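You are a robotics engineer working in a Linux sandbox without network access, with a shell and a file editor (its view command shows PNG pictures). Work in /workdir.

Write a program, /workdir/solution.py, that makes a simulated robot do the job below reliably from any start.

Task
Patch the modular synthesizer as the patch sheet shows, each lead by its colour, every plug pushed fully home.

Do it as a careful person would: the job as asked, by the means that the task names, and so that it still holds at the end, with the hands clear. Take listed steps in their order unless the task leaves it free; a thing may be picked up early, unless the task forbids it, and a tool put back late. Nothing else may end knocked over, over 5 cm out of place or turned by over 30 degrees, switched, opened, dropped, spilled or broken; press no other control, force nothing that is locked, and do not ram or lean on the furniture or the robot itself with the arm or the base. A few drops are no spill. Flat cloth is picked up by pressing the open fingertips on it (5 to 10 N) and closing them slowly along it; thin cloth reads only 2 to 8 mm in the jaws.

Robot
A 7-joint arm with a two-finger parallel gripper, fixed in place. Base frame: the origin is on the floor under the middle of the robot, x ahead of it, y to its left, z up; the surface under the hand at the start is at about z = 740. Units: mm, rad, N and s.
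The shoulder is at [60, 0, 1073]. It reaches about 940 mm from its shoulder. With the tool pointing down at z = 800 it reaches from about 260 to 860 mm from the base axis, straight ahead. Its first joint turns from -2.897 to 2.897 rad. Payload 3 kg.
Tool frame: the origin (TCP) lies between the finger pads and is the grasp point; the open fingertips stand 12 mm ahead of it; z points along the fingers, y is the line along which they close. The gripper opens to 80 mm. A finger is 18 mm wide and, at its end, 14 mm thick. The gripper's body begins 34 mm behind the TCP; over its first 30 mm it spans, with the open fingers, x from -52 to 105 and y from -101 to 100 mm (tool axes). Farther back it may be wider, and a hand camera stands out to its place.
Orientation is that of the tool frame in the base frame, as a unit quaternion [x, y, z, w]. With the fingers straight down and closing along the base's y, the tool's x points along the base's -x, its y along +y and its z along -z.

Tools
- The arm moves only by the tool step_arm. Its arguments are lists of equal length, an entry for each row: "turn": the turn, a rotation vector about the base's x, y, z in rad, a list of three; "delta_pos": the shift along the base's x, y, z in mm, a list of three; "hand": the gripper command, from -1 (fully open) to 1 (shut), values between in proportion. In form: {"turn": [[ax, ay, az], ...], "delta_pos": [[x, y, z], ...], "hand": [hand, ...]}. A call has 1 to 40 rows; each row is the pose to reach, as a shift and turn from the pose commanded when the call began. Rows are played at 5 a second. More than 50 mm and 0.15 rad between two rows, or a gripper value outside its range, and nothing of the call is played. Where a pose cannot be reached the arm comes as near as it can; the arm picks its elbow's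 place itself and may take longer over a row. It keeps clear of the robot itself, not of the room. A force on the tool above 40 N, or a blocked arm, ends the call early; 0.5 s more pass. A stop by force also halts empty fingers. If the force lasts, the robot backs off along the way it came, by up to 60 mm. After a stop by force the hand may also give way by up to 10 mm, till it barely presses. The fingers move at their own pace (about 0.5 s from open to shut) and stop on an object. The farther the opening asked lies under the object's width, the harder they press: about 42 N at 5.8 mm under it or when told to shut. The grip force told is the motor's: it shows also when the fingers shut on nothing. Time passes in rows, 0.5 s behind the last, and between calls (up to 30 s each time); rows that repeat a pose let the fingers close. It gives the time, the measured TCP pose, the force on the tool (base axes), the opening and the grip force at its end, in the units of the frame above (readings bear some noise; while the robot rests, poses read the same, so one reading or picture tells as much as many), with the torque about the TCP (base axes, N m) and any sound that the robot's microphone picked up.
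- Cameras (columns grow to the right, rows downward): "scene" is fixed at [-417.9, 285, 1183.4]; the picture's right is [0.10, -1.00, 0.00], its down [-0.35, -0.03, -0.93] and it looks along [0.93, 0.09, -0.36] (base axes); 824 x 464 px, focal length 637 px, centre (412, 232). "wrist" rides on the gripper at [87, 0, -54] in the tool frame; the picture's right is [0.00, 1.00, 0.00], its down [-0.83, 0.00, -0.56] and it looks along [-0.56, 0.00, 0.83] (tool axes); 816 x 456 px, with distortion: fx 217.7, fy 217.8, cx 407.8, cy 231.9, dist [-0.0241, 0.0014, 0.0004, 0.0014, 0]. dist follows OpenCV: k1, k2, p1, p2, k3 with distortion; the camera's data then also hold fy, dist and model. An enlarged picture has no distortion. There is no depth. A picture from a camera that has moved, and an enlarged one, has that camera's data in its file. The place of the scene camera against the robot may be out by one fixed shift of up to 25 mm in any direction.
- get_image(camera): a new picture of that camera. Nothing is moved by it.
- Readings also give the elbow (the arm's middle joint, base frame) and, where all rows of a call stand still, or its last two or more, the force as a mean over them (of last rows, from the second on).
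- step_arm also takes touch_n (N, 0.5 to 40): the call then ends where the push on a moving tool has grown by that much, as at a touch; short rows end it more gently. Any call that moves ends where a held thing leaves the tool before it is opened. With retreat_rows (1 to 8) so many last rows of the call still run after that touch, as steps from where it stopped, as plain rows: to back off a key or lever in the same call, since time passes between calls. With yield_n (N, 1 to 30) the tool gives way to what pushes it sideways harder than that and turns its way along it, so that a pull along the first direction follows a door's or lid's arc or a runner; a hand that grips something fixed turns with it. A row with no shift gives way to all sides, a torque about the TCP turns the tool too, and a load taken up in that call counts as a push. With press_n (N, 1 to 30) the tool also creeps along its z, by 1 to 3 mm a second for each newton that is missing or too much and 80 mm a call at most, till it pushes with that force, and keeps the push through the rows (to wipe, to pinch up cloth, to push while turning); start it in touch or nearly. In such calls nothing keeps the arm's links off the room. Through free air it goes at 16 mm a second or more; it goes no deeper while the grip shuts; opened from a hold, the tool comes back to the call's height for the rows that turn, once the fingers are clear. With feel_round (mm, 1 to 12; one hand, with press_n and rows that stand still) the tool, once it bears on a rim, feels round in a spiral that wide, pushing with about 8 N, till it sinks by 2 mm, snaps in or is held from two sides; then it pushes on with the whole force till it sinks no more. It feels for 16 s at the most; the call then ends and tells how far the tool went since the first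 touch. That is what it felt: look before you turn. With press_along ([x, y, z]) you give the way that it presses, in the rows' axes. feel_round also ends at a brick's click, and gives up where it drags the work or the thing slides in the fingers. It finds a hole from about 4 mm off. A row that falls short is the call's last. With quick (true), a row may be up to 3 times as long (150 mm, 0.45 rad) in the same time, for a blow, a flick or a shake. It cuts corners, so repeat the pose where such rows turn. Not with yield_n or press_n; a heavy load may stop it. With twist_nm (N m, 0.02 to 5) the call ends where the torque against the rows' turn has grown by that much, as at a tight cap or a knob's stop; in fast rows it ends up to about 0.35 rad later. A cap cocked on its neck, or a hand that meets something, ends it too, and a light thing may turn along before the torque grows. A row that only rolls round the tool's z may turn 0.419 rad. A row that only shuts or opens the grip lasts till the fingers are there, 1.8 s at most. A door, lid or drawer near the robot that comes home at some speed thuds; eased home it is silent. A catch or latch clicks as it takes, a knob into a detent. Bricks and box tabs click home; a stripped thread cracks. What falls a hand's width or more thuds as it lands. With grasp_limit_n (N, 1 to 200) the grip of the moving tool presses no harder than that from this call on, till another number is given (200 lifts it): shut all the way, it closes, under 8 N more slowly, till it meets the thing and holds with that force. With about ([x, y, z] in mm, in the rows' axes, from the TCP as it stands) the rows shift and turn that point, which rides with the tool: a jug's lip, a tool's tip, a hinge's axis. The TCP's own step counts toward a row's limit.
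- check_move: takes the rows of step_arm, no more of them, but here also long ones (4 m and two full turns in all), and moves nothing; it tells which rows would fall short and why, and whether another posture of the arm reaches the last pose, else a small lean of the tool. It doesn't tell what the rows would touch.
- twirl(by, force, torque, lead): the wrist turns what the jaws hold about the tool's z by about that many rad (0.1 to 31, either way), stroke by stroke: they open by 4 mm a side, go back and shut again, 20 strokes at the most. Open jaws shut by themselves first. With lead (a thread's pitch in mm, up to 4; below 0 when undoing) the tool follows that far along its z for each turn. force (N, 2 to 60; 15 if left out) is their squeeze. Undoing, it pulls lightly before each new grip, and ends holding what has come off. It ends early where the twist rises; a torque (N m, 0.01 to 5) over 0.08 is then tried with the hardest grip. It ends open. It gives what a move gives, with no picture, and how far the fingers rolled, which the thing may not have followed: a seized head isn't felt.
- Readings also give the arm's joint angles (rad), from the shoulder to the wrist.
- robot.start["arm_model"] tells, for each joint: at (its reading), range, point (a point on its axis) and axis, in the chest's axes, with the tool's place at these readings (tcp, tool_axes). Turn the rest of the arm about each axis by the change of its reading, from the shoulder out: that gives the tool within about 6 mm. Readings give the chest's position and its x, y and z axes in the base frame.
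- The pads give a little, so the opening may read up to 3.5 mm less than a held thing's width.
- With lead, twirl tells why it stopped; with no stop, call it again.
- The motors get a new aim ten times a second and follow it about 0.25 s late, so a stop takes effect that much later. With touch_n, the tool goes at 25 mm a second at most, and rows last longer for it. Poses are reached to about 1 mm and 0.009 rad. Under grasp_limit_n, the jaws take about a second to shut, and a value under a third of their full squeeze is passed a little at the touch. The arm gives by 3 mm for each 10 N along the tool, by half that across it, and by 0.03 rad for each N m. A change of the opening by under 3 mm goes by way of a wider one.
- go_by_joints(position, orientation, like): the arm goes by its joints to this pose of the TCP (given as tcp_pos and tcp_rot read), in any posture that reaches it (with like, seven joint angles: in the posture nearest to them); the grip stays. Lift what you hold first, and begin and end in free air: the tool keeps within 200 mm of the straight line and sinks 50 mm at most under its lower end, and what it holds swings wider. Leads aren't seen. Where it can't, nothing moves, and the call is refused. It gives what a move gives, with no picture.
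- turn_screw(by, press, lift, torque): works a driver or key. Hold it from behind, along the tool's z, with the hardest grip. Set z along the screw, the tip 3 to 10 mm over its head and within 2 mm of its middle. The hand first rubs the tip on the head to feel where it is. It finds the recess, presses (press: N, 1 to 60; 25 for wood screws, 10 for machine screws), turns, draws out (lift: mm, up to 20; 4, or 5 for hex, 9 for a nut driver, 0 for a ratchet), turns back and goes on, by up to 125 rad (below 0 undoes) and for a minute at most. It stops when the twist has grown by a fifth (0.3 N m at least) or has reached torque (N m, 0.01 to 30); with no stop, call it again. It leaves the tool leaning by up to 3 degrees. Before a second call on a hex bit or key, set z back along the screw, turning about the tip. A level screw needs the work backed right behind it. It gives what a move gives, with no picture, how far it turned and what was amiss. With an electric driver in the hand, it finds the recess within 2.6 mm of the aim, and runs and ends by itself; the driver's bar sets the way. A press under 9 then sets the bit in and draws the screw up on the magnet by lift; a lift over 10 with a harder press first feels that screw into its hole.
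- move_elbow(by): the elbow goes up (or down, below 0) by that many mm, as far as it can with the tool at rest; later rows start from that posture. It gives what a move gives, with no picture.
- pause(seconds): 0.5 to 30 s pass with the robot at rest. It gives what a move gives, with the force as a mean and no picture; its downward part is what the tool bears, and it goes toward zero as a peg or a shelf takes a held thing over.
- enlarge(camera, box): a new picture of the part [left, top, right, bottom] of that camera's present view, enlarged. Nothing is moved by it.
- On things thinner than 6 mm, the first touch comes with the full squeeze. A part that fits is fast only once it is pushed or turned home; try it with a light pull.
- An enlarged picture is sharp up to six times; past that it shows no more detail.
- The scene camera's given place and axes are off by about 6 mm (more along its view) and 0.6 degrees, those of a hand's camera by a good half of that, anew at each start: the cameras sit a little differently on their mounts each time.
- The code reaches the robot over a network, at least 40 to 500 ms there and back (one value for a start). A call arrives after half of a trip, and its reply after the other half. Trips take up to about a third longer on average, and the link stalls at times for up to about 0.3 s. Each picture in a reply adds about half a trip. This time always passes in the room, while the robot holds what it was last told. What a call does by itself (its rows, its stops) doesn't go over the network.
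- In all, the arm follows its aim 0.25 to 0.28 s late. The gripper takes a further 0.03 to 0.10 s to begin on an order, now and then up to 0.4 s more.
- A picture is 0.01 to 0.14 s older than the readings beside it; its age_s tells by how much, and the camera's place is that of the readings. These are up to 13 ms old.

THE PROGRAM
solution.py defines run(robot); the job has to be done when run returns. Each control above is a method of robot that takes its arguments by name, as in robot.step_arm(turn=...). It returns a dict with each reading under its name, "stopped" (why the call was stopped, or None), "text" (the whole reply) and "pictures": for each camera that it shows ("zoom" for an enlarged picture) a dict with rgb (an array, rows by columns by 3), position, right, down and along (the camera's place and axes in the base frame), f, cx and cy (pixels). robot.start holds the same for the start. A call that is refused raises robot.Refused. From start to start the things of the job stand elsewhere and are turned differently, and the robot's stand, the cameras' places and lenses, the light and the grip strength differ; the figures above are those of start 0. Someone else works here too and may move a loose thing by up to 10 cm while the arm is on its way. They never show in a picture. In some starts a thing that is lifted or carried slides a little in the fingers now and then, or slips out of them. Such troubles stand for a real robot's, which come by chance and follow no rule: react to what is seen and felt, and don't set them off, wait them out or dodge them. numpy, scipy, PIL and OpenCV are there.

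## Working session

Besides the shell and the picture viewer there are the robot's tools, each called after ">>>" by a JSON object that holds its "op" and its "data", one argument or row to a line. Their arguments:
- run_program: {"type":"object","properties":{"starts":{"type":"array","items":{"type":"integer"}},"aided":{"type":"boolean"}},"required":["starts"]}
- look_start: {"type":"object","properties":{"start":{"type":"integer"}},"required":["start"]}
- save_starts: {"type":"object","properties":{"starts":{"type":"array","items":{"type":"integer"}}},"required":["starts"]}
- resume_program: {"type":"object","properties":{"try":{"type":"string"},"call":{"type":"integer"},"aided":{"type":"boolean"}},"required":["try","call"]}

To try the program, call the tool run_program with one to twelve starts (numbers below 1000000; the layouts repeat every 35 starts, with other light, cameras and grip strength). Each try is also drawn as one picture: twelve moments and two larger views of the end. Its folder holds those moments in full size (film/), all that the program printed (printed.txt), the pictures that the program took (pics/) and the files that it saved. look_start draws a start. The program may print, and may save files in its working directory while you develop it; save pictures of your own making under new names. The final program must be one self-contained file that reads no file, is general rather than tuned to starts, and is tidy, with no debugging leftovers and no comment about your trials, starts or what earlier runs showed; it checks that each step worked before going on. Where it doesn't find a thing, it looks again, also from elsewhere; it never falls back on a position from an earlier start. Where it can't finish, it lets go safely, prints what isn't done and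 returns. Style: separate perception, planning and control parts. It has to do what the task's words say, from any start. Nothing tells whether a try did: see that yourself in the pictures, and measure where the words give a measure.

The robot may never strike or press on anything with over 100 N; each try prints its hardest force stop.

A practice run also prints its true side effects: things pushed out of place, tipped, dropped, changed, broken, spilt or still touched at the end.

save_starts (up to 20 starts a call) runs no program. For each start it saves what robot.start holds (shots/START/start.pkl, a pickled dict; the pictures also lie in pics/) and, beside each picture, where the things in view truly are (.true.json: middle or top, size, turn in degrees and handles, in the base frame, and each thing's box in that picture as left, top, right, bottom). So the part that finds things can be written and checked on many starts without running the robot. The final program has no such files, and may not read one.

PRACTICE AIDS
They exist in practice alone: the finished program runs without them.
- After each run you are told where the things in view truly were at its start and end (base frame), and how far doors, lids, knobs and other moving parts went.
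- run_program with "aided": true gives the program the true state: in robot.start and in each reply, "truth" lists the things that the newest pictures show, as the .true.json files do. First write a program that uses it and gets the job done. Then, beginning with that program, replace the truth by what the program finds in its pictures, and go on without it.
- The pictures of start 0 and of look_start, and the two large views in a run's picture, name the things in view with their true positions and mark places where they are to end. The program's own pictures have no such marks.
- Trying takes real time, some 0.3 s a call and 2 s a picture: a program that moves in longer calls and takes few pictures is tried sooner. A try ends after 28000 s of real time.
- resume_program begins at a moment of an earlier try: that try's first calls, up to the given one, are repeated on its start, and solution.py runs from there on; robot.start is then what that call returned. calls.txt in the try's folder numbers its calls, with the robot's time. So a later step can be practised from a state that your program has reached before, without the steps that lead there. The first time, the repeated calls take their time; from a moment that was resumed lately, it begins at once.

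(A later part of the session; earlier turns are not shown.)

```bash
cd /workdir && cat src/r_job.py
```

```text
# ======================================================================================
# Control: the job
# ======================================================================================


class Patcher(Scout):
    """Handles the leads."""

    def __init__(self, robot):
        super().__init__(robot)
        self.lead = None                    # the colour of the lead at hand
        self.held = None                    # the plug between the jaws, in the tool frame
        self.failed = []                    # poses of grasps that did not work
        self.laid_out = Counter()           # colour: how often that lead was laid out afresh

    # ---- carrying --------------------------------------------------------------------

    def travel(self, target, opening=None):
        """Goes to a pose. Where the lead of a held plug holds it back, it goes higher, and then draws the lead clear."""
        def snag_on_way(lowest):
            return self.carry(*route(self.room, self.arm.aim, target, hand_points(12.0), self.anchor(self.lead), lowest))

        if self.held is None:
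            super().travel(target, opening)
            return
        self.arm.raise_elbow()
        if snag_on_way(CRUISE) is not None and (snag := snag_on_way(CRUISE + 70)) is not None:
            self.pull_clear(snag)
            if snag_on_way(CRUISE) is not None:
                raise Setback("the lead is caught")

    def carry(self, *targets, pull=TAUT):
        """Takes the held plug through these poses. If its lead holds it back, it goes back a little and gives about where from."""
        arm = self.arm
        stopped = arm.move(*targets, step=35.0, settle=1, touch_n=pull)
        if arm.gap < 2.0:
            raise Setback("the plug has slipped from the jaws")
        if not stopped:
            return None
        snag = arm.pose.p + 200 * unit(arm.force)
        arm.retrace(2)
        return snag

    def pull_clear(self, snag):
        """Draws the held lead out from under that end of the case where it is caught."""
        here = self.arm.aim
        poses = plan_pull(self.room, here, np.sign(self.room.panel.into(snag)[0]), self.anchor(self.lead))
        if poses:
            height = max(here.p[2], poses[0].p[2])
            self.carry(here.at_height(height), poses[0].at_height(height), poses[0], poses[-1], poses[-1].shifted(UP * 80), pull=FIRM_PULL)

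    # ---- picking up ------------------------------------------------------------------

    def find_grasp(self, jack, thorough):
        """The best grasp of a loose plug of the lead, that plug and its pictures; None if there is none."""
        loose, seen, options = 2 - len(self.jacks_done(self.lead)), [], []

        def known(point, within):
            return any(np.linalg.norm(plug.middle - point) < within for plug in seen)

        for target, axis in self.places_to_look(self.lead, jack, thorough):
            if known(target, 50.0):
                continue
            plugs, views = self.look_for_plugs(self.lead, target, axis)
            for plug in [plug for plug in plugs if not known(plug.middle, 8.0)][:loose]:
                seen.append(plug)
                grasp = plan_grasp(self.room, plug, self.clutter(plug, views), self.failed)
                options.extend([(grasp, plug, views)] if grasp else [])
            if len(seen) >= loose or any(grasp.cost < EASY_GRASP for grasp, _, _ in options):
                break
        self.sightings[self.lead] = [(plug.middle, plug.axis) for plug in seen]
        return min(options, key=lambda option: option[0].cost, default=None)

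    def pick_up(self, grasp, plug, views):
        """Checks a loose plug once more from just above it, and picks it up."""
        clutter, failed = self.clutter(plug, views), list(self.failed)
        for _ in range(2):
            self.failed = failed + [grasp.pose]
            self.travel(grasp.pose.shifted(UP * 30), grasp.opening)
            view = self.camera.close_up(plug.at(np.array([-10.0, 60.0])), 25)
            shades = [self.shade(each, self.lead) for each in views + [view]]
            plug = measure_loose(views + [view], shades, plug, self.room.floor(plug.middle))
            if plug_likeness(view, shades[-1], plug.middle[None], plug.axis[None])[0] < 0.4:
                raise Setback("the plug is not as it was seen")
            grasp = plan_grasp(self.room, plug, clutter, failed) or grasp
            if turning(self.arm.aim, grasp.pose) < 0.2:
                break
        self.failed = failed + [grasp.pose]
        self.close_on(self.lower_round(grasp))
        self.failed, self.sightings[self.lead] = failed, []

    def lower_round(self, grasp):
        """Lowers the open fingers round a plug, pressing down any cable that arches there. Gives the plug in the tool frame."""
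        arm = self.arm
        near, lowest = grasp.pose.shifted(UP * 6), grasp.pose.shifted(-UP * 3 * grasp.grounded)
        arm.go(grasp.pose.shifted(UP * 30), grasp.pose.shifted(UP * 18), step=15.0, opening=grasp.opening)
        for _ in range(3):
            rows = interpolate([arm.aim, near.at_height(min(near.p[2], arm.aim.p[2]))], 3.0, 0.1)
            touched = arm.play(rows + interpolate([rows[-1], lowest, lowest], 1.0, 0.1), touch_n=2.5)
            held = Plug(grasp.held.tip - (arm.pose.p[2] - grasp.pose.p[2]) * grasp.pose.R[2], grasp.held.axis)
            if not touched or held.at(pinch_of(grasp.held))[2] <= DEEPEST_PINCH + 1.0:
                return held
        arm.shift(UP * 30, step=15.0)
        raise Setback("something is under the hand")

    def close_on(self, held):
        """Shuts the fingers on a plug, lightly at first, and lifts it."""
        arm = self.arm
        arm.set_grip(0.0, grasp_limit_n=LIGHT_GRIP)
        self.held = held
        if self.holds_plug():
            arm.shift(UP * 25, step=10.0, grasp_limit_n=HARD_GRIP)
        if not self.holds_plug():
            self.let_go()
            raise Setback("the jaws did not get hold of the plug")

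    def holds_plug(self):
        return self.held is not None and 8.0 < self.arm.gap < 12.0

    def look_at_held(self, among_leads=False):
        """Measures the plug between the jaws. Among leads, a picture that shows much less of it than the last is passed over."""
        if not self.holds_plug():
            raise Setback("the plug has slipped from the jaws")
        around = self.held.at(np.array([-6.0, 58.0]))[:, None] + lattice((-9, 9), (-12, 12), (0,))
        view = self.camera.close_up(self.arm.pose.out(around))
        held = measure_held(view, colour_map(view.rgb, self.gains, self.lead), self.camera.tool_of(view), self.held)
        if held and (not among_leads or held.support > 0.8 * self.held.support):
            self.held = held
        elif not among_leads:
            raise Setback("no plug of this lead shows between the jaws")

    # ---- standing a plug upright -----------------------------------------------------

    def upright(self):
        return -0.3 < dip_of(self.held) - np.pi / 2 < 0.38

    def stand_upright(self, jack, tried):
        """Rolls the held plug about its tip against the case till it points along the fingers."""
        arm, room, facing = self.arm, self.room, facing_of(self.held)
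        contact, inward = plan_roll(room, self.held, arm.aim, jack, self.anchor(self.lead), tried)
        tried.append(contact)

        def above():
            return Pose(room.panel.out(contact - 35 * inward + UP * 120), axes(-UP, facing * room.panel.R @ inward))

        self.travel(above())
        if not self.follow_panel(self.look_at_jacks(contact, 4)):
            self.overlook()
            self.travel(above())
        self.look_at_held()
        if self.upright() or facing_of(self.held) != facing:
            return
        way = room.panel.R @ inward
        path = roll_path(self.held, room.panel.out(contact), way)
        arm.go(path[0].shifted(UP * 40 - 10 * way), step=25.0)
        arm.set_grip(0.0, grasp_limit_n=LIGHT_GRIP)
        lead_in = interpolate([arm.aim, path[0].shifted(UP * 5 - 8 * way), path[0]], 5.0, 0.1)
        stopped = arm.play(lead_in + path[1:] + path[-1:], touch_n=12.0)
        if stopped:
            arm.shift(UP * 25 - 10 * way, grasp_limit_n=HARD_GRIP)
            raise Setback("the plug did not roll")
        self.held = Plug(room.panel.out(contact - 1.5 * inward - 2 * UP), way * np.cos(ROLL_END) - UP * np.sin(ROLL_END)).within(path[-1])
        arm.shift(-8 * way, grasp_limit_n=HARD_GRIP, settle=1)

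    # ---- plugging in -----------------------------------------------------------------

    def depth_in(self):
        """How far the held plug's tip is under the panel's face."""
        return self.room.panel.p[2] - self.arm.pose.out(self.held.tip)[2]

    def line_up(self, jack):
        """Looks at the held plug and its jack, and gives the pose that has the tip at the jack's mouth."""
        view = self.look_at_jacks(JACKS[jack], 4)
        if not self.follow_panel(view):
            was = self.room.panel.into(self.arm.aim.p), self.room.panel.R.T @ self.arm.aim.R
            self.overlook()
            self.travel(Pose(self.room.panel.out(was[0]), self.room.panel.R @ was[1]))
            view = self.look_at_jacks(JACKS[jack], 4)
            self.follow_panel(view)
        self.look_at_held(among_leads=True)
        if not self.upright():
            raise Setback("the plug is not upright in the jaws")
        tool = self.camera.tool_of(view)
        mouth = self.room.panel.out(JACKS[jack]) + self.arm.pose.p - tool.p
        return Pose.placing(self.held.tip, mouth, plumb(self.held, level(tool.R[:, 0])))

    def plug_in(self, jack, tried):
        """Brings the upright plug over its jack, finds the hole, pushes the plug home and lets go."""
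        arm = self.arm
        home = plan_insertion(self.room, self.held, jack, arm.aim, tried)
        tried.append(home)
        self.travel(home.at_height(self.room.panel.p[2] + CRUISE))
        self.look_at_held()
        if not self.upright():
            raise Setback("the plug is not upright in the jaws")
        above = self.room.panel.out(JACKS[jack] + UP * 14)
        arm.go(Pose.placing(self.held.tip, above, plumb(self.held, level(home.R[:, 0]))), step=25.0, settle=1)
        for attempt in range(3):
            mouth = self.line_up(jack)
            if attempt:
                self.sweep_round(mouth, 7.0 + 4 * attempt)
            if self.find_hole(mouth) and self.press_home():
                self.room.plugged[jack] = self.lead
                self.leave_plug()
                return
            arm.shift(UP * (self.depth_in() + 14), step=5.0, settle=1)
        raise Setback("the plug does not go into its jack")

    def sweep_round(self, mouth, radius):
        """Leads the held plug's tip round a jack, just over the panel, to push off any cable that lies across it."""
        arm = self.arm
        ring = [radius * heading(angle) for angle in yaw_of(mouth) + np.linspace(0, 2.5 * np.pi, 16)]
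        arm.go(mouth.shifted(ring[0] + UP * 6), step=10.0)
        arm.move(mouth.shifted(ring[0] - UP * 3), step=1.5, touch_n=2.5)
        low = UP * (arm.pose.p[2] + 1.5 - mouth.p[2])
        arm.move(*(mouth.shifted(offset + low) for offset in ring[:1] + ring), step=10.0, touch_n=6.0)

    def find_hole(self, mouth):
        """Tries the held plug at and about a jack's supposed mouth; tells whether its pin went in."""
        arm, misses = self.arm, []
        frame = Pose(mouth.out(self.held.tip), axes(UP, mouth.R[:, 0]))
        arm.heard.discard("snap")
        for _ in range(5):
            aim = mouth.shifted(frame.R @ plan_peck(misses))
            arm.go(arm.aim.at_height(max(arm.aim.p[2], aim.p[2] + 4)), aim.shifted(UP * 4), step=10.0, settle=2)
            drift = (arm.pose.out(self.held.tip) - aim.out(self.held.tip)) * [1, 1, 0]
            aim = aim.shifted(-0.6 * drift * (1.0 < np.linalg.norm(drift) < 4.0))
            arm.move(aim.shifted(UP * 2), aim.shifted(-UP * 13), step=3.0, touch_n=12.0)
            if self.depth_in() > 4.5:
                return True
            misses.append(frame.into(arm.pose.out(self.held.tip)))
        return False

    def press_home(self):
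        """Pushes the held plug on and tells whether it snapped home. Where it sticks, a lighter grip lets it straighten."""
        arm = self.arm
        for force in (20.0, 28.0):
            lowest = arm.aim.shifted(-UP * (PIN_LENGTH + 13 - self.depth_in()))
            resisted = arm.move(lowest, step=2.0, touch_n=force - np.clip(arm.force[2], 0, 10))
            if "snap" in arm.heard:
                arm.go(Pose(arm.pose.p - UP * 2.5, arm.aim.R))
                return True
            if not resisted:
                raise Setback("the plug gave way in the jaws")
            if force == 20.0:
                arm.set_grip(0.0, grasp_limit_n=LIGHT_GRIP)
                arm.set_grip(0.0, grasp_limit_n=HARD_GRIP)
        return False

    def release(self):
        self.arm.set_grip(RELEASE_OPENING)
        self.held = None

    def let_go(self):
        self.release()
        self.arm.shift(UP * 60, step=15.0)

    def leave_plug(self):
        """Opens the fingers round a standing plug and takes them off it sideways, so that its cable does not catch on them."""
        arm, here = self.arm, self.arm.aim
        self.release()
        for aside in np.outer((1, -1), level(here.R[:, 0])):
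            if not arm.move(here.shifted(aside * RUN_UP + UP * 10), here.shifted(aside * 35 + UP * 100), step=15.0, touch_n=5.0):
                return
            arm.retrace()
        arm.shift(UP * 100, step=15.0)

    def unplug(self, jack, gap=0.0):
        """Takes hold of the plug that stands in a jack, its barrel so far off the panel, and pulls it out."""
        arm, room, held, tried = self.arm, self.room, Plug(UP * UPRIGHT_TIP, UP), []
        for _ in range(3):
            tried.append(plan_insertion(room, held, jack, arm.aim, tried))
            run_up = tried[-1].R[:, 0] * RUN_UP
            self.travel(tried[-1].shifted(UP * (gap + 55) + run_up), RELEASE_OPENING)
            view = self.look_at_jacks(JACKS[jack], 4)
            self.follow_panel(view)
            place = room.panel.out(JACKS[jack] + UP * (gap + UPRIGHT_TIP - PIN_LENGTH)) + arm.pose.p - self.camera.tool_of(view).p
            pose = Pose(place, tried[-1].R)
            if arm.move(pose.shifted(UP * 4 + run_up), pose, step=5.0, touch_n=6.0, settle=1):
                arm.retrace()
                continue
            arm.set_grip(0.0, grasp_limit_n=HARD_GRIP)
            if arm.gap < 6.0:
                del room.plugged[jack]
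                self.leave_plug()
                raise Setback("its plug has come out of the jack")
            self.held = held
            if self.holds_plug() and not arm.move(pose.shifted(UP * 25), step=4.0, touch_n=25.0) and self.holds_plug():
                del room.plugged[jack]
                arm.heard.discard("pop")
                return
            self.leave_plug()
        raise Setback("its plug cannot be pulled from the jack")

    # ---- laying a lead out afresh ----------------------------------------------------

    def free_place(self, jack):
        """A place for a plug of the lead within its reach of a jack, clear of the other leads."""
        shades = [self.shade(view, *(COLOURS.keys() - {self.lead})) for view in self.overview]
        clutter = lead_points(self.overview, shades, self.room.table, self.room.panel.p, 380.0, (3.0,), 3.0)
        return plan_laying(self.room, jack, clutter, self.failed)

    def lay_out(self, jack):
        """Pulls the lead's plug out of a jack, lifts the whole lead and lays its other plug where it is easy to get at."""
        self.laid_out[self.lead] += 1
        self.take_overview()
        place = self.free_place(jack)
        self.unplug(jack)
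        rising, sinking = laying_path(self.room.panel.out(JACKS[jack]), place)
        for _ in range(2):
            snag = self.carry(self.arm.aim.at_height(max(self.arm.aim.p[2], rising[0].p[2])), *rising, pull=FIRM_PULL)
            if snag is None:
                self.arm.shift(np.zeros(3), settle=4)
                self.arm.go(*sinking, step=12.0)
                self.sightings[self.lead] = [(place.middle, place.axis)]
                return
            self.pull_clear(snag)

    def put_down(self):
        """Lays the held plug on a free part of the table."""
        arm, room = self.arm, self.room
        nearest = np.argmin(np.linalg.norm(room.panel.out(JACKS) - arm.aim.p, axis=1))
        place = self.free_place((self.jacks_done(self.lead) or [nearest])[0])
        pose = Pose.placing(self.held.middle, place.middle, axes(-UP, place.axis) @ turn([0, 0.6 * self.upright(), 0]))
        with contextlib.suppress(Setback):
            self.travel(pose.shifted(UP * 50))
        arm.move(arm.aim.at_height(pose.p[2]), step=5.0, touch_n=3.0)
        self.sightings[self.lead] = [(arm.aim.out(self.held.middle), place.axis)]
        self.let_go()

    # ---- the whole job ---------------------------------------------------------------

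    def connect(self):
        """Puts a plug of the lead into its jack, the jack nearer to an end of the case first."""
        done = self.jacks_done(self.lead)
        jack = max((jack for jack in self.patch[self.lead] if jack not in done), key=lambda jack: abs(JACKS[jack, 0]))
        found = self.find_grasp(jack, thorough=not done)
        if done and (found is None or found[0].cost > HARD_GRASP + 2 * self.laid_out[self.lead]):
            jack = done[0]
            self.lay_out(jack)
        elif found:
            self.pick_up(*found)
        else:
            raise Lost("no plug is to be got at")
        self.install(jack)

    def install(self, jack):
        """Gets the held plug into a jack."""
        rolls, insertions = [], []
        for last in (False, False, False, True):
            try:
                if not self.upright():
                    self.stand_upright(jack, rolls)
                self.plug_in(jack, insertions)
                return
            except Setback:
                if last or not self.holds_plug():
                    raise

    def recover(self, setback):
        """Reports a setback, empties the hand and looks for the synthesizer again."""
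        print(f"The {self.lead} lead: {setback}.")
        if self.held and self.arm.gap > 2.0:
            with contextlib.suppress(Setback):
                self.put_down()
        with contextlib.suppress(Setback):
            self.release()
            self.overlook()

    def patch_lead(self, colour):
        """Works at a lead till both its plugs are in. If a plug is heard to come out, it sees to that first."""
        for _ in range(8):
            try:
                if "pop" in self.arm.heard:
                    self.mend(self.inspect())
                if len(self.jacks_done(colour)) == 2:
                    return
                self.lead = colour
                self.connect()
            except Setback as setback:
                self.recover(setback)
                if isinstance(setback, Lost):
                    return

    def mend(self, faults):
        """Strikes off the plugs that have come out, and sets anew those that stand proud."""
        for jack in [jack for jack, gap in faults.items() if gap is None]:
            del self.room.plugged[jack]
        for jack in faults.keys() & self.room.plugged.keys():
            self.lead = self.room.plugged[jack]
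            self.unplug(jack, faults[jack])
            self.install(jack)

    def work(self):
        """Does the job, and gives the colours of the leads that are not known to be in order."""
        self.survey()
        undone = list(self.patch)
        for last in (False, False, False, True):
            for colour in self.patch:
                self.patch_lead(colour)
            try:
                faults = self.inspect()
                undone = [colour for colour, jacks in self.patch.items() if len(self.jacks_done(colour)) < 2 or faults.keys() & jacks]
                if last or not undone:
                    break
                self.mend(faults)
            except Setback as setback:
                self.recover(setback)
        return undone

    def withdraw(self):
        """Takes the open hand up and clear of the work."""
        with contextlib.suppress(Setback):
            if self.room:
                self.travel(self.in_front(0.0, -110.0, 270.0), RELEASE_OPENING)


def run(robot):
    patcher = Patcher(robot)
    try:
        undone = patcher.work()
        print(f"Not done: these leads are not fully plugged in: {', '.join(undone)}." if undone else "The patch is done.")
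    except Setback as setback:
        print(f"Not done: {setback}.")
    patcher.withdraw()
```

```bash
cd /workdir && cat src/a_geom.py src/b_view.py src/c_panel.py src/c_sheet.py
```

```text
"""Patches a modular synthesizer as its patch sheet shows.

Each plug is picked up from above, stood upright in a light grip by rolling its tip against the
synthesizer's case, and pushed into its jack under the eye of the hand camera.
Lengths are in mm, angles in rad and forces in N; places are in the robot's base frame.
"""
import contextlib
import itertools
from collections import Counter
from dataclasses import dataclass

import cv2
import numpy as np
from scipy import ndimage
from scipy.optimize import least_squares, minimize
from scipy.spatial import cKDTree
from scipy.spatial.transform import Rotation

# ======================================================================================
# The things and the hand
# ======================================================================================

UP = np.array([0.0, 0.0, 1.0])
TABLE_GUESS = 740.0
SHOULDER = np.array([60.0, 0.0, 1073.0])
ROLL_RANGE = (-2.0, 3.57)
FINGER_END = 12.0
CAMERA_PLACE, WRIST_PLACE = np.array([87.0, 0.0, -54.0]), np.array([0.0, 0.0, -207.0])

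# Lead colours: hue and its half range in degrees, and the least saturation.
COLOURS = {"blue": (221.0, 22.0, 0.38), "red": (2.0, 11.0, 0.42), "green": (128.0, 35.0, 0.27),
           "orange": (25.0, 11.0, 0.55), "purple": (276.0, 26.0, 0.26)}

# Plug: distances from its tip, and radii.
PIN_LENGTH, PLUG_MIDDLE, BARREL_END, PLUG_LENGTH = 14.0, 27.0, 40.0, 50.0
PIN_RADIUS, BARREL_RADIUS, TAIL_RADII, CABLE_RADIUS = 1.75, 5.45, (3.8, 2.6), 2.1
CREASES = ((BARREL_END, 3.8, 0.9), (PLUG_LENGTH, 2.0, 0.5))     # the dark joints at both ends of the tail: place, radius, width

# Synthesizer, in its own frame: x along the modules, y to the back, z up from the panel.
MODULES, ROWS = 5, 3
MODULE_PITCH = 66.04
MODULE_SHADES = (0.75, 0.3, 0.72, 0.66, 0.3)
PANEL_HALF_DEPTH = 64.25
ROW_PLACES = ((-17.0, 12.0), (17.0, -16.0), (-17.0, -44.0))
JACKS = np.array([[(m - 2) * MODULE_PITCH + x, y, 0.0] for m in range(MODULES) for x, y in ROW_PLACES])
CASE_HALF = np.array([179.0, 73.0])
CASE_FRONT, PANEL_HEIGHT, CASE_HEIGHT = 69.0, 52.0, 56.0
KNOB_STRIP = ([-160.0, 27.0, 0.0], [160.0, 43.0, 5.0])

# Patch sheet, in its own frame: x along its foot, y up its slope. Its diagram is the panel, enlarged.
SHEET_SIZE, SHEET_SLOPE, SHEET_STAND = (420.0, 306.0), np.radians(60.0), 200.0
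SHEET_JACKS = 1.18 * JACKS + [0.0, 218.4, 0.0]
SHEET_BARS = np.array([[-170.0, 127.0 - 25.55 * line, 0.0] for line in range(5)])

# Handling.
CRUISE = 150.0                              # the tool's height over the panel between places
LOOKING_OPENING, RELEASE_OPENING = 22.0, 20.0
GRIP_PLACES = (34.5, 28.0, 22.0)            # where the pads may pinch a plug, from its tip; the best first
GRIP_WIDTHS = (22.0, 18.0)                  # how far the jaws may be open as they come down round it
DEEPEST_PINCH = 11.2                        # how near the fingers' end its axis may lie, as the tool's z
UPRIGHT_TIP = 41.0                          # how far the tip of a plug taken upright is ahead of the tool
RUN_UP = 22.0                               # how far the open fingers go sideways to come onto or off a standing plug
HOME_GAP = 2.5                              # how far a barrel that is home may seem to stand off the panel
LIGHT_GRIP, HARD_GRIP = 6.0, 200.0
TAUT, FIRM_PULL = 3.5, 7.0                  # pulls on a lead: where it counts as held back, and the most that leaves the case at rest
ROLL_START, ROLL_END = np.radians([12.0, 85.0])
SLACK_REACH = 270.0                         # how far apart a lead's ends can be without pulling
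LEAD_LENGTH = 450.0                         # from tip to tip
HANGING_LENGTH = 350.0                      # from the hand that holds one plug upright down to the other's tip
EASY_GRASP = 1.5                            # the cost up to which a grasp is taken without looking for another
HARD_GRASP = 3.0                            # the cost above which a lead is laid out afresh instead

# ======================================================================================
# Geometry
# ======================================================================================


def unit(v):
    v = np.asarray(v, float)
    return v / max(np.linalg.norm(v), 1e-9)


def level(v):
    """The horizontal direction of v."""
    return unit([v[0], v[1], 0.0])


def heading(angle):
    return np.array([np.cos(angle), np.sin(angle), 0.0])


def turn(vector):
    return Rotation.from_rotvec(vector).as_matrix()


def turn_between(start, end):
    return Rotation.from_matrix(end @ start.T).as_rotvec()


def angle_between(a, b):
    return float(np.arccos(np.clip(unit(a) @ unit(b), -1.0, 1.0)))


def axes(z, x):
    """The rotation whose z axis is z and whose x axis is as near to x as can be."""
    z = unit(z)
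    x = unit(x - z * (x @ z))
    return np.column_stack([x, np.cross(z, x), z])


@dataclass
class Pose:
    p: np.ndarray
    R: np.ndarray

    def out(self, local):
        """Base coordinates of points given in this frame."""
        return np.asarray(local, float) @ self.R.T + self.p

    def into(self, points):
        """This frame's coordinates of points given in the base frame."""
        return (np.asarray(points, float) - self.p) @ self.R

    def shifted(self, by):
        return Pose(self.p + by, self.R)

    def at_height(self, z):
        return Pose(np.r_[self.p[:2], z], self.R)

    @staticmethod
    def placing(local, at, R):
        """The pose with axes R that puts its point `local` at `at`."""
        return Pose(at - R @ np.asarray(local, float), R)


def wrist_roll(pose):
    """How far the tool is turned from having its camera towards the shoulder, within the wrist's range."""
    return lean_and_yaw(pose)[2] - np.pi - bearing(pose.p)


def bearing(point):
    return float(np.arctan2(point[1] - SHOULDER[1], point[0] - SHOULDER[0]))


def lean_and_yaw(pose):
    """A tool pose's lean from straight down (a level rotation vector) and its unwound yaw."""
    normal = np.cross(-UP, pose.R[:, 2])
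    lean = unit(normal) * angle_between(-UP, pose.R[:, 2])
    x = turn(-lean) @ pose.R[:, 0]
    cut = bearing(pose.p) + sum(ROLL_RANGE) / 2
    return np.array([lean[0], lean[1], cut + (np.arctan2(x[1], x[0]) - cut) % (2 * np.pi)])


def interpolate(poses, step, spin):
    """Rows along straight lines through the poses, turning the way that the wrist allows."""
    rows = []
    for start, end in zip(poses, poses[1:]):
        first, last = lean_and_yaw(start), lean_and_yaw(end)
        shift, change = end.p - start.p, last - first
        count = int(max(1, np.ceil(np.linalg.norm(shift) / step), np.ceil(np.linalg.norm(change) / spin)))
        for k in range(1, count + 1):
            *lean, yaw = first + change * k / count
            rows.append(Pose(start.p + shift * k / count, turn([*lean, 0.0]) @ axes(-UP, heading(yaw))))
    return rows

# ======================================================================================
# Perception: pictures
# ======================================================================================


class View:
    """A picture with its camera. `mount` corrects the camera's stated place (shift, turn)."""

    def __init__(self, picture, mount=None):
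        self.rgb = picture["rgb"]
        stated = np.column_stack([picture["right"], picture["down"], picture["along"]])
        self.stated = Pose(np.array(picture["position"], float), Rotation.from_matrix(stated).as_matrix())
        self.focal = np.array([picture["f"], picture.get("fy", picture["f"])], float)
        self.centre = np.array([picture["cx"], picture["cy"]], float) - 0.5
        self.dist = np.array(picture.get("dist", np.zeros(5)), float)
        self.size = np.array(self.rgb.shape[1::-1])
        self.set_mount(np.zeros(6) if mount is None else mount)

    def set_mount(self, mount):
        self.pose = Pose(self.stated.out(mount[:3]), self.stated.R @ turn(mount[3:]))

    def project(self, points):
        """Pixels of points; those behind or far beside the camera land outside the picture."""
        local = self.pose.into(points)
        depth = np.maximum(local[..., 2], 1e-3)
        x, y = local[..., 0] / depth, local[..., 1] / depth
        r2 = np.minimum(x * x + y * y, 9.0)
        k1, k2, p1, p2, k3 = self.dist
        gain = 1 + r2 * (k1 + r2 * (k2 + r2 * k3))
        xy = np.clip(x * y, -9.0, 9.0)
        bent = np.stack([x * gain + 2 * p1 * xy + p2 * (r2 + 2 * np.minimum(x * x, 9.0)),
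                         y * gain + 2 * p2 * xy + p1 * (r2 + 2 * np.minimum(y * y, 9.0))], -1)
        return np.clip(bent * self.focal + self.centre, -1e4, 1e4)

    def rays(self, pixels):
        pixels = np.asarray(pixels, float)
        matrix = np.array([[self.focal[0], 0, self.centre[0]], [0, self.focal[1], self.centre[1]], [0, 0, 1]])
        flat = cv2.undistortPoints(pixels.reshape(-1, 1, 2), matrix, self.dist).reshape(pixels.shape)
        rays = np.concatenate([flat, np.ones(flat.shape[:-1] + (1,))], -1) @ self.pose.R.T
        return rays / np.linalg.norm(rays, axis=-1, keepdims=True)

    def on_plane(self, pixels, point, normal=UP):
        rays = self.rays(pixels)
        return self.pose.p + rays * (((point - self.pose.p) @ normal) / (rays @ normal))[..., None]

    def shows(self, pixels, margin=0):
        return np.all((pixels >= margin) & (pixels <= self.size - 1 - margin), axis=-1)

    def scale(self, points):
        """Pixels per mm at these points."""
        return self.focal[0] / np.maximum(self.pose.into(points)[..., 2], 1.0)

    def sample(self, image, points, outside=0):
        """Values of an image of this view at the pixels of points."""
        return pick(image, self.project(points), outside)


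def pick(image, pixels, outside=0):
    """Interpolated values of an image at pixels of any shape (..., 2)."""
    flat = pixels.reshape(-1, 2).astype(np.float32)
    count = len(flat)
    block = np.zeros((-(-count // 1024) * 1024, 2), np.float32)
    block[:count] = flat
    values = cv2.remap(image, block.reshape(-1, 1024, 2), None, cv2.INTER_LINEAR,
                       borderMode=cv2.BORDER_CONSTANT, borderValue=(outside,) * 4)
    return values.reshape((-1,) + image.shape[2:])[:count].reshape(pixels.shape[:-1] + image.shape[2:])


def plane_grid(pose, half_x, half_y, step):
    """Points of a frame's xy plane, as rows along y and columns along x."""
    xs = np.arange(-round(half_x / step), round(half_x / step) + 1) * step
    ys = np.arange(-round(half_y / step), round(half_y / step) + 1) * step
    x, y = np.meshgrid(xs, ys)
    return pose.out(np.stack([x, y, np.zeros_like(x)], -1))


def grey(rgb):
    return cv2.cvtColor(rgb, cv2.COLOR_RGB2GRAY).astype(np.float32)



def colour_map(rgb, gains, colour):
    """How much each pixel looks like this lead, from 0 to 1."""
    balanced = cv2.GaussianBlur(rgb.astype(np.float32), (0, 0), 0.6) * gains.astype(np.float32)
    red, green, blue = cv2.split(balanced)
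    top = np.maximum(np.maximum(red, green), blue)
    saturation = (top - np.minimum(np.minimum(red, green), blue)) / (top + 8)
    hue = np.degrees(np.arctan2(0.866 * (green - blue), red - (green + blue) / 2))
    own_hue, hue_range, least = COLOURS[colour]
    off = np.abs((hue - own_hue + 180) % 360 - 180)
    return np.clip((saturation - least) / 0.2 + 0.5, 0, 1) * np.clip((hue_range - off) / 5 + 0.5, 0, 1)

# ======================================================================================
# Perception: the synthesizer
# ======================================================================================


def flat_pose(x, y, z, yaw):
    return Pose(np.array([x, y, z], float), turn(UP * yaw))


def panel_template(step):
    """The panel's pattern of light and dark modules in their dark case."""
    local = plane_grid(flat_pose(0, 0, 0, 0), CASE_HALF[0], PANEL_HALF_DEPTH + 5, step)
    module = np.floor(local[..., 0] / MODULE_PITCH + MODULES / 2).astype(int)
    inside = (module >= 0) & (module < MODULES) & (np.abs(local[..., 1]) < PANEL_HALF_DEPTH)
    shade = np.where(inside, np.take(MODULE_SHADES, module, mode="clip"), 0.22)
    return cv2.GaussianBlur(shade.astype(np.float32), (0, 0), 3.0 / step)


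def match_panel(view, around, reach, yaws, step):
    """The best match of the panel's pattern near a point of its plane: (score, pose)."""
    template, shades = panel_template(step), grey(view.rgb)
    best = (-1.0, None)
    for yaw in yaws:
        grid = plane_grid(flat_pose(*around, yaw), reach + CASE_HALF[0], reach + CASE_HALF[1], step)
        plan = cv2.GaussianBlur(view.sample(shades, grid, float(shades.mean())), (0, 0), 3.0 / step)
        scores = cv2.matchTemplate(plan, template, cv2.TM_CCOEFF_NORMED)
        _, score, _, (col, row) = cv2.minMaxLoc(scores)
        if score > best[0]:
            middle = grid[row + template.shape[0] // 2, col + template.shape[1] // 2]
            best = (score, flat_pose(*middle, yaw))
    return best


def yaw_of(pose):
    return float(np.arctan2(pose.R[1, 0], pose.R[0, 0]))


def find_panel(view, around, reach):
    """The panel's rough pose in one view: (score, pose). Its front faces the robot's side."""
    facing = np.arctan2(around[1], around[0]) - np.pi / 2
    _, rough = match_panel(view, around, reach, facing + np.radians(np.arange(-90, 91, 6)), 6.0)
    return max((match_panel(view, rough.p + UP * lift, 45.0, yaw_of(rough) + np.radians(np.arange(-5, 5.1, 1.0)), 2.0)
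                for lift in (-8.0, 0.0, 8.0)), key=lambda match: match[0])


def jack_pixels(view, panel, reach):
    """The jacks that a view shows within `reach` of where they are expected: (indices, pixels)."""
    step, span = 0.25, 9.5
    radius = np.linalg.norm(plane_grid(flat_pose(0, 0, 0, 0), span, span, step), axis=-1)
    ring = np.exp(-0.5 * ((radius - 7.2) / 0.45) ** 2)
    hole = 1 / (1 + np.exp((radius - 2.1) / 0.3))
    shades = grey(view.rgb)
    found, pixels = [], []
    for index, jack in enumerate(JACKS):
        at = panel.out(jack)
        grid = plane_grid(Pose(at, panel.R), span + reach, span + reach, step)
        if not view.shows(view.project(at), 12 * view.scale(at)):
            continue
        dark_module = MODULE_SHADES[index // ROWS] < 0.5
        template = (1.5 * ring - 0.6 * hole if dark_module else -0.5 * ring - hole).astype(np.float32)
        scores = cv2.matchTemplate(view.sample(shades, grid), template, cv2.TM_CCOEFF_NORMED)
        _, score, _, (col, row) = cv2.minMaxLoc(scores)
        if score < 0.55 or not (0 < col < scores.shape[1] - 1 and 0 < row < scores.shape[0] - 1):
            continue
        peak = np.array([col + peak_offset(scores[row, col - 1:col + 2]), row + peak_offset(scores[row - 1:row + 2, col])])
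        offset = (peak - (scores.shape[0] - 1) / 2) * step
        found.append(index)
        pixels.append(view.project(panel.out(jack + [*offset, 0.0])))
    return np.array(found, int), np.array(pixels).reshape(-1, 2)


def peak_offset(three):
    left, middle, right = three
    return 0.5 * (left - right) / np.minimum(left - 2 * middle + right, -1e-9)



def jack_misses(view, panel, indices, pixels):
    """How far, in mm, the seen jacks lie from those of a panel at this pose."""
    points = panel.out(JACKS[indices])
    return ((view.project(points) - pixels) / view.scale(points)[:, None]).ravel()


def calibrate(views, panel):
    """Fits the panel's pose and the hand camera's mount to the jacks in several views.

    Gives both, and the median miss in mm.
    """
    def misses(x):
        for view in views:
            view.set_mount(x[4:])
        return np.concatenate([jack_misses(view, flat_pose(*x[:4]), *seen) for view, seen in zip(views, sightings)]
                              + [0.02 * x[4:7], 10.0 * x[7:]])

    x = np.r_[panel.p, yaw_of(panel), np.zeros(6)]
    sightings = [jack_pixels(view, panel, 13.0) for view in views]
    for _ in range(2):
        if sum(len(indices) >= 3 for indices, _ in sightings) < 3:
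            return panel, np.zeros(6), np.inf
        x = least_squares(misses, x, loss="cauchy", f_scale=0.4, x_scale=[1, 1, 1, 0.005] + [1] * 3 + [0.005] * 3).x
        miss = float(np.median(np.abs(misses(x))))
        sightings = [jack_pixels(view, flat_pose(*x[:4]), 4.0) for view in views]
    return flat_pose(*x[:4]), x[4:], miss


def track_panel(view, panel, reach=5.0):
    """The panel slid on the table to where this view shows its jacks, or None if it shows too few."""
    indices, pixels = jack_pixels(view, panel, reach)
    if not len(indices):
        return None
    seen = panel.into(view.on_plane(pixels, panel.p))[:, :2]
    own = JACKS[indices, :2]
    offsets = seen - own
    agree = np.linalg.norm(offsets[:, None] - offsets[None], axis=-1) < 0.8 + 0.015 * np.linalg.norm(own[:, None] - own[None], axis=-1)
    group = agree[np.argmax(agree.sum(1))]
    if group.sum() < len(indices) / 2 or (group.sum() == 1 and np.linalg.norm(offsets[group]) > 2.5):
        return None
    centre = own[group].mean(0)
    arms, shifts = own[group] - centre, offsets[group] - offsets[group].mean(0)
    angle = np.sum(arms[:, 0] * shifts[:, 1] - arms[:, 1] * shifts[:, 0]) / (np.sum(arms ** 2) + 60.0 ** 2)
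    return Pose.placing([*centre, 0.0], panel.out([*seen[group].mean(0), 0.0]), panel.R @ turn(UP * angle))


def white_gains(view, panel):
    """Gains that make the light modules grey."""
    x, y = np.meshgrid(np.linspace(-28, 28, 15), np.linspace(-55, 25, 15))
    points = np.concatenate([np.stack([x + (m - 2) * MODULE_PITCH, y, 0 * x], -1).reshape(-1, 3) for m in (0, 2)])
    pixels = view.project(panel.out(points))
    colour = np.median(pick(view.rgb, pixels[view.shows(pixels)]), axis=0)
    return colour.mean() / colour


# ======================================================================================
# Perception: the patch sheet
# ======================================================================================


def sheet_face(foot):
    """The frame of the printed face of a sheet whose foot has this pose."""
    return Pose(foot.p, foot.R @ turn([SHEET_SLOPE, 0.0, 0.0]))


def find_sheet(view, gains, panel):
    """The pose of the sheet's foot on the table behind the panel, from its coloured marks."""
    coloured = np.max([colour_map(view.rgb, gains, colour) for colour in COLOURS], axis=0)
    coloured = cv2.GaussianBlur(coloured, (0, 0), 4.0) - cv2.GaussianBlur(coloured, (0, 0), 14.0)
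    marks = np.vstack([SHEET_JACKS, SHEET_BARS - [17, 0, 0], SHEET_BARS + [17, 0, 0]])

    def foot(x):
        return flat_pose(*panel.out([x[0], x[1], -PANEL_HEIGHT]), yaw_of(panel) + x[2] / 200)

    places = np.stack(np.meshgrid(np.arange(-200, 201, 6.0), np.arange(60, 330, 6.0), [0.0]), -1).reshape(-1, 3)
    trials = []
    for swing in np.arange(-150, 151, 8.0):
        points = (places @ panel.R.T)[:, None] + sheet_face(foot([0, 0, swing])).out(marks)
        scores = view.sample(coloured, points).sum(1)
        trials.append((scores.max(), [*places[scores.argmax(), :2], swing]))
    start = np.array(max(trials)[1])
    fit = minimize(lambda x: -view.sample(coloured, sheet_face(foot(x)).out(marks)).sum(), start, method="Nelder-Mead",
                   options=dict(initial_simplex=start + np.vstack([np.zeros(3), 4 * np.eye(3)]), xatol=0.2, fatol=0.01))
    return foot(fit.x)


def read_sheet(view, gains, foot):
    """The patch as {colour: its two jacks}, in the sheet's order; None unless all of it is legible."""
    spot = 4.0 * np.array([[0, 0, 0], [1, 1, 0], [1, -1, 0], [-1, 1, 0], [-1, -1, 0]]) / np.sqrt(2)
    face = sheet_face(foot)
    patch, lines = {}, {}
    for colour in COLOURS:
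        shade = colour_map(view.rgb, gains, colour)
        discs = view.sample(shade, face.out(SHEET_JACKS[:, None] + spot)).mean(1)
        bars = view.sample(shade, face.out(SHEET_BARS[:, None] + spot * [4, 1, 1])).mean(1)
        if np.sum(discs > 0.65) != 2:
            return None
        patch[colour] = tuple(int(jack) for jack in np.flatnonzero(discs > 0.65))
        lines[colour] = int(bars.argmax()) if bars.max() > 0.4 else len(bars)
    return {colour: patch[colour] for colour in sorted(patch, key=lines.get)}
```

```bash
cd /workdir && cat src/p_arm.py src/p_eye.py src/q_scout.py
```

```text
# ======================================================================================
# Control: the arm and its cameras
# ======================================================================================


class Setback(Exception):
    """A step did not work; the job goes on from a fresh look."""


class Lost(Setback):
    """A lead is nowhere to be got at."""


class Arm:
    """Moves the tool to poses of the base frame and keeps the newest readings."""

    def __init__(self, robot):
        self.robot = robot
        self.heard = set()                  # "snap": a plug went home; "pop": one came out
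        self.note(robot.start)
        self.aim = self.pose
        self.trail = [self.aim]             # the rows that the last stopped call had played
        self.opening = 0.0 if self.reading["finger_force"] > 3 else self.gap

    def note(self, reading):
        self.reading = reading
        self.pose = Pose(np.array(reading["tcp_pos"], float), Rotation.from_quat(reading["tcp_rot"]).as_matrix())
        self.gap = reading["finger_gap"]
        self.force = np.array(reading["contact_force"], float)
        self.heard.update(sound for sound in ("snap", "pop") if sound in str(reading.get("heard")))

    def rows(self, poses):
        return dict(turn=[turn_between(self.aim.R, pose.R).tolist() for pose in poses],
                    delta_pos=[(pose.p - self.aim.p).tolist() for pose in poses],
                    hand=[float(np.clip(1 - self.opening / 40, -1, 1))] * len(poses))

    def call(self, control, **arguments):
        try:
            self.note(control(**arguments))
        except self.robot.Refused as refusal:
            raise Setback(f"a move was refused: {refusal}") from None

    def play(self, poses, **options):
        """Plays poses as rows. Gives None if all were played, else why the robot stopped."""
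        trail = [self.aim]
        for first in range(0, len(poses), 40):
            part = poses[first:first + 40]
            self.call(self.robot.step_arm, **self.rows(part), **options)
            if self.reading["stopped"] or "out of reach" in self.reading["text"]:
                self.trail = trail + played_part([self.aim] + part, self.pose)
                self.aim = self.trail[-1] if self.reading["stopped"] else self.pose
                return self.reading["stopped"] or "a pose is out of reach"
            trail, self.aim = trail + part, part[-1]
        return None

    def move(self, *targets, step=45.0, spin=0.14, settle=0, opening=None, **options):
        """Goes through the targets along straight lines, in rows of at most `step` and `spin`."""
        if opening is not None:
            self.opening = opening
        poses = interpolate([self.aim, *targets], step, spin)
        return self.play(poses + poses[-1:] * settle, **options)

    def go(self, *targets, **options):
        """A move that has to be played to its end."""
        stopped = self.move(*targets, **options)
        if stopped:
            raise Setback(f"the arm was stopped: {stopped}")

    def shift(self, by, **options):
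        self.go(self.aim.shifted(by), **options)

    def retrace(self, rows=None):
        """Goes back along the way of the last stopped call, by so many rows or all of them."""
        self.go(*self.trail[-2::-1][:rows])

    def set_grip(self, opening, **options):
        self.opening = opening
        self.play([self.aim], **options)

    def elbow_aside(self):
        """How far the elbow has swung out of the upright plane through the shoulder and the wrist."""
        normal = unit(np.cross(UP, self.pose.out(WRIST_PLACE) - SHOULDER))
        return abs((self.reading["elbow"] - SHOULDER) @ normal)

    def raise_elbow(self):
        """Keeps the elbow from drifting to one side, where the arm would run into its joints' limits."""
        if self.elbow_aside() > 90.0:
            self.call(self.robot.move_elbow, by=150.0)

    def contorted(self):
        """Whether the upper arm is twisted or the elbow swung so far that the arm may get stuck."""
        return abs(self.reading["joint angles"][2]) > 1.3 or self.elbow_aside() > 140.0

    def go_home(self):
        """Goes up, and by the joints back to the posture of the start."""
        start = self.robot.start
        home = start["tcp_pos"] + UP * 60
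        self.move(self.aim.shifted(UP * max(0.0, home[2] - self.aim.p[2])))
        self.call(self.robot.go_by_joints, position=home.tolist(), orientation=list(start["tcp_rot"]), like=list(start["joint angles"]))
        self.aim = self.pose


def played_part(path, pose):
    """The rows of a path that a call has played before it stopped at `pose`, and where it left the commanded pose."""
    fine = [(row, each) for row in range(1, len(path)) for each in (path[row - 1], *interpolate(path[row - 1:row + 1], 0.5, 0.004))]
    misses = [np.linalg.norm(each.p - pose.p) + 100 * np.linalg.norm(each.R - pose.R) for _, each in fine]
    row, nearest = fine[int(np.argmin(misses))]
    return path[1:row] + [nearest if min(misses) < 4 else pose]


class Camera:
    """The hand camera."""

    def __init__(self, arm):
        self.arm = arm
        self.mount = np.zeros(6)
        self.lens = View(arm.robot.start["pictures"]["wrist"])
        self.in_tool = Pose(arm.pose.into(self.lens.stated.p), arm.pose.R.T @ self.lens.stated.R)

    def picture(self):
        return View(self.arm.robot.get_image(camera="wrist")["pictures"]["wrist"], self.mount)

    def close_up(self, points, margin=8):
        """An enlarged picture that holds these points."""
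        self.lens.stated = Pose(self.arm.pose.out(self.in_tool.p), self.arm.pose.R @ self.in_tool.R)
        self.lens.set_mount(self.mount)
        pixels = np.clip(self.lens.project(np.reshape(points, (-1, 3))), 0, self.lens.size)
        low, high = pixels.min(0) - margin, pixels.max(0) + margin
        size = self.lens.size * np.clip(np.max((high - low) / self.lens.size), 1 / 6, 1.0)
        corner = np.clip((low + high - size) / 2, 0, self.lens.size - size)
        box = [int(edge) for edge in (*corner, *(corner + size))]
        return View(self.arm.robot.enlarge(camera="wrist", box=box)["pictures"]["zoom"], self.mount)

    def tool_of(self, view):
        """The tool's pose when a picture was taken, as the camera's own place gives it."""
        return Pose.placing(self.in_tool.p, view.stated.p, view.stated.R @ self.in_tool.R.T)


# ======================================================================================
# Control: looking around
# ======================================================================================


class Scout:
    """Takes the hand about the table, and keeps what its camera has found there."""

    def __init__(self, robot):
        self.arm = Arm(robot)
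        self.camera = Camera(self.arm)
        self.room = self.gains = None
        self.patch = {}                     # colour: its two jacks
        self.sightings = {}                 # colour: where its loose plugs were last seen, and their axes
        self.overview = []                  # the newest wide pictures of the table

    def travel(self, target, opening=None):
        """Goes to a pose by way of free air."""
        self.arm.raise_elbow()
        if self.arm.contorted():
            self.arm.go_home()
        points = hand_points(max(self.arm.gap, opening or 0.0))
        self.arm.go(*route(self.room, self.arm.aim, target, points), step=35.0, settle=1, opening=opening)

    def in_front(self, x, y=-70.0, z=200.0):
        """The pose at this place of the panel's frame from which the camera looks towards the back."""
        return Pose(self.room.panel.out([x, y, z]), axes(-UP, -self.room.panel.R[:, 1]))

    # ---- the survey ------------------------------------------------------------------

    def survey(self):
        """Finds the synthesizer, calibrates the hand camera on it, reads the sheet and maps the obstacles."""
        panel = self.seek_panel()
        for height in (0.0, 35.0, 70.0):
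            top, sides, close_ups = self.look_around(panel, height)
            panel, mount, miss = calibrate(close_ups, panel)
            if miss < 0.2:
                break
        else:
            raise Setback("the synthesizer's jacks cannot be made out")
        self.camera.mount = mount
        for view in [top, *close_ups, *itertools.chain(*sides)]:
            view.set_mount(mount)
        self.gains = white_gains(close_ups[0], panel)
        self.overview = [top] + [views[0] for views in sides]
        self.room = Room(panel, self.study_sheet(panel), find_brink(self.overview, panel))
        self.room.add_surfaces(np.vstack([surface_points(first, others) for first, *others in sides]))
        for colour in self.patch:
            self.note_sightings(colour)

    def seek_panel(self):
        """The panel's rough pose, from the first pictures or, failing that, from further ones."""
        start = self.arm.aim
        around = np.r_[start.p[:2], TABLE_GUESS + PANEL_HEIGHT]
        pictures = self.arm.robot.start["pictures"]
        views = itertools.chain((View(pictures[name]) for name in ("wrist", "scene")), self.sweep(start))
        for view in views:
            score, panel = find_panel(view, around, 600.0)
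            if score > 0.7:
                self.arm.go(Pose(panel.out([0, -70, 210]), axes(-UP, -panel.R[:, 1])), settle=1, opening=80.0)
                score, panel = find_panel(self.camera.picture(), np.r_[panel.p[:2], around[2]], 150.0)
                if score > 0.7:
                    return flat_pose(*panel.p[:2], around[2], yaw_of(panel))
        raise Setback("no synthesizer is to be seen")

    def sweep(self, start):
        for swing in (0.0, 0.6, -0.6):
            R = turn(UP * swing)
            self.arm.go(Pose(R @ start.p + UP * 80, R @ start.R), settle=1)
            yield self.camera.picture()

    def look_around(self, panel, height):
        """Pictures of the panel and of the table to both its sides: (from the top, sides, close-ups)."""
        across, back = panel.R[:, 0], panel.R[:, 1]
        self.arm.go(Pose(panel.out([0, -70, 180 + height]), axes(-UP, -back)), settle=1)
        top, sides, close_ups = self.camera.picture(), [], [self.camera.close_up(panel.out(JACKS), 20)]
        for side in (1, -1):
            R = axes(-UP + 0.22 * side * across, -side * across)
            sides.append([])
            for y, z in ((-10, 170), (-55, 170), (-10, 215)):
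                self.arm.go(Pose(panel.out([side * (120 - height / 2), y, z + height]), R), settle=1)
                if not sides[-1]:
                    close_ups.append(self.camera.close_up(panel.out(JACKS[side * JACKS[:, 0] > 40]), 30))
                sides[-1].append(self.camera.picture())
        return top, sides, close_ups

    def study_sheet(self, panel):
        """Reads the patch, from as many places as it takes, and gives the sheet's pose."""
        back = panel.R[:, 1]
        corners = panel.out([[x, y, z] for x in (-270, 270) for y, z in ((110, -PANEL_HEIGHT), (280, 190))])
        for x, y, z in ((0, -70, 270), (-70, -90, 300), (70, -90, 300), (0, -130, 330)):
            self.arm.move(Pose(panel.out([x, y, z]), axes(-UP + 0.65 * back, -back)), settle=1)
            view = self.camera.close_up(corners)
            foot = find_sheet(view, self.gains, panel)
            self.patch = read_sheet(view, self.gains, foot) or {}
            if self.patch:
                return foot
        raise Setback("the patch sheet cannot be read")

    # ---- keeping track of the synthesizer --------------------------------------------

    def follow_panel(self, view, reach=5.0):
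        """Brings the panel's pose up to date from a picture; tells whether that showed it where it was."""
        panel = track_panel(view, self.room.panel, reach)
        self.room.panel = panel or self.room.panel
        return panel is not None

    def look_at_jacks(self, place, count):
        """A close picture of the jacks nearest to a place of the panel's frame."""
        near = JACKS[np.argsort(np.linalg.norm(JACKS - place, axis=1))[:count]]
        return self.camera.close_up(self.room.panel.out(near[:, None] + lattice((-14, 14), (-14, 14), (0,))))

    def overlook(self):
        """Goes up over the synthesizer, and finds it anew if it was moved."""
        room = self.room
        self.travel(self.in_front(np.clip(room.panel.into(self.arm.aim.p)[0], -90, 90)))
        if self.follow_panel(self.look_at_jacks(np.zeros(3), len(JACKS))):
            return
        score, rough = find_panel(self.camera.picture(), room.panel.p, 160.0)
        if score > 0.45:
            room.panel = flat_pose(*rough.p[:2], room.panel.p[2], yaw_of(rough))
        view = self.look_at_jacks(np.zeros(3), len(JACKS))
        if not (self.follow_panel(view, 12.0) and self.follow_panel(view)):
            raise Setback("the synthesizer is not where it was")

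    # ---- finding leads ---------------------------------------------------------------

    def shade(self, view, *colours):
        """A view's map of these leads' colours, without the marks on the sheet."""
        shade = np.max([colour_map(view.rgb, self.gains, colour) for colour in colours], axis=0)
        for low, high in (((-200, 10), (-140, 140)), ((-195, 150), (195, 260))):
            points = sheet_face(self.room.sheet).out(lattice(*np.linspace(low, high, 6).T, (0,)))
            pixels = view.project(points)[view.pose.into(points)[:, 2] > 30]
            if len(pixels) > 2:
                cv2.fillConvexPoly(shade, cv2.convexHull(pixels.astype(np.int32)), 0.0)
        return shade

    def jacks_done(self, colour):
        return [jack for jack in self.patch[colour] if jack in self.room.plugged]

    def anchor(self, colour):
        """Where a lead's cable leaves the plug that is in already, or None."""
        return next((self.room.panel.out(JACKS[jack] + UP * (PLUG_LENGTH - PIN_LENGTH)) for jack in self.jacks_done(colour)), None)

    def loose_seeds(self, colour, views, shades, around, reach, heights):
        """Points where a loose plug of this lead may have its middle."""
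        seeds, anchor = colour_seeds(views, shades, self.room.table, around, reach, heights), self.anchor(colour)
        if anchor is not None:
            seeds = seeds[np.linalg.norm(seeds - anchor, axis=1) < LEAD_LENGTH - PLUG_LENGTH]
        return seeds[self.room.distance(seeds) > 0] if len(seeds) else seeds

    def note_sightings(self, colour):
        """Keeps the places where the wide pictures hint at loose plugs of a colour."""
        shades = [self.shade(view, colour) for view in self.overview]
        seeds = self.loose_seeds(colour, self.overview, shades, self.room.panel.p, 540.0, (5.5, 20.0, 57.5))
        self.sightings[colour] = []
        while len(seeds) and len(self.sightings[colour]) < 3:
            near = np.linalg.norm(seeds - seeds[0], axis=1) < 75
            self.sightings[colour].append((seeds[near].mean(0), None))
            seeds = seeds[~near]

    def take_overview(self):
        places = sorted((-150, 0, 150), key=lambda x: x * np.sign(-self.room.panel.into(self.arm.aim.p)[0] or 1))
        self.overview = []
        for x in places:
            self.travel(self.in_front(x), LOOKING_OPENING)
            self.overview.append(self.camera.picture())

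    def places_to_look(self, colour, jack, thorough):
        """Where a lead's loose plugs were seen, then where fresh pictures hint at them, then all round the case."""
        mouth = self.room.panel.out(JACKS[jack])
        yield from sorted(self.sightings[colour][:2], key=lambda place: np.linalg.norm(place[0] - mouth))
        self.take_overview()
        self.note_sightings(colour)
        yield from list(self.sightings[colour])
        if thorough:
            ring = np.array([[-240, 100], [-240, -60], [-90, -120], [90, -120], [240, -60], [240, 100], [-90, 70], [90, 70]])
            for x, y in sorted(ring, key=lambda place: np.linalg.norm(place - JACKS[jack, :2])):
                yield self.room.panel.out([x, y, BARREL_RADIUS - PANEL_HEIGHT]), None

    def look_for_plugs(self, colour, target, axis):
        """The loose plugs of a lead near a place, measured in two close pictures, and those pictures."""
        room, views = self.room, []
        for pose in viewpoints(room, target, self.arm.aim, room.outward(target) if axis is None else axis):
            self.travel(pose, LOOKING_OPENING)
            views.append(self.camera.close_up(target + lattice((-105, 105), (-105, 105), (0,)) @ pose.R.T))
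        if not views:
            return [], views
        shades = [self.shade(view, colour) for view in views]
        heights = (5.5, 10.0, 15.0, 21.0, 28.0, 35.0, 43.0, 50.0, 57.5, 64.0)
        seeds = self.loose_seeds(colour, views, shades, target, 190.0, heights)[:1200]
        plugs = [measure_loose(views, shades, plug, room.floor(plug.middle)) for plug in spot_plugs(views, shades, seeds, room.floor)]
        plugs = [plug for plug in plugs if plug.support > 0.45 and room.distance(plug.at(np.linspace(16, 40, 7))).min() > 0]
        return sorted(plugs, key=lambda plug: -plug.support), views

    def clutter(self, plug, views):
        """What lies about a loose plug in its pictures."""
        shades, floor = [without(view, self.shade(view, *COLOURS), plug) for view in views], self.room.floor(plug.middle)
        seeds = colour_seeds(views, shades, floor, plug.middle, 65.0, (5.5, 10.0))[:400]
        others = [measure_loose(views, shades, other, floor) for other in spot_plugs(views, shades, seeds, self.room.floor)]
        return Clutter(lead_points(views, shades, floor, plug.middle, 55.0, (2.0, 6.0, 11.0, 17.0), 1.5),
                       [other for other in others if other.support > 0.3])

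    # ---- checking the patch ----------------------------------------------------------

    def inspect(self):
        """The plugged jacks that are not in order, with how far the barrel stands off the panel; None where the jack is empty."""
        room, gaps, empty = self.room, {jack: [] for jack in self.room.plugged}, set()
        self.arm.heard.discard("pop")
        places = ((-90, -110, 0.0), (90, -110, 0.0), (0, -110, 0.0), (-190, -70, -0.8), (190, -70, 0.8), (-90, -40, -1.3), (90, -40, 1.3))
        for x, y, swing in places:
            if all(seen and min(seen) <= HOME_GAP for seen in gaps.values()):
                break
            pose = self.in_front(x, y, 165.0)
            self.travel(Pose(pose.p, turn(UP * swing) @ pose.R), LOOKING_OPENING)
            view = self.look_at_jacks(np.array([x, 0.0, 0.0]), len(JACKS))
            self.follow_panel(view)
            empty.update(jack_pixels(view, room.panel, 2.0)[0].tolist())
            shades = {colour: colour_map(view.rgb, self.gains, colour) for colour in self.patch}
            for jack, seen in gaps.items():
                gap = seated_gap(view, shades[room.plugged[jack]], room.panel.out(JACKS[jack]))
                seen.extend([] if gap is None else [gap])
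        return {jack: min(seen, default=None) for jack, seen in gaps.items() if (min(seen) > HOME_GAP if seen else jack in empty)}
```

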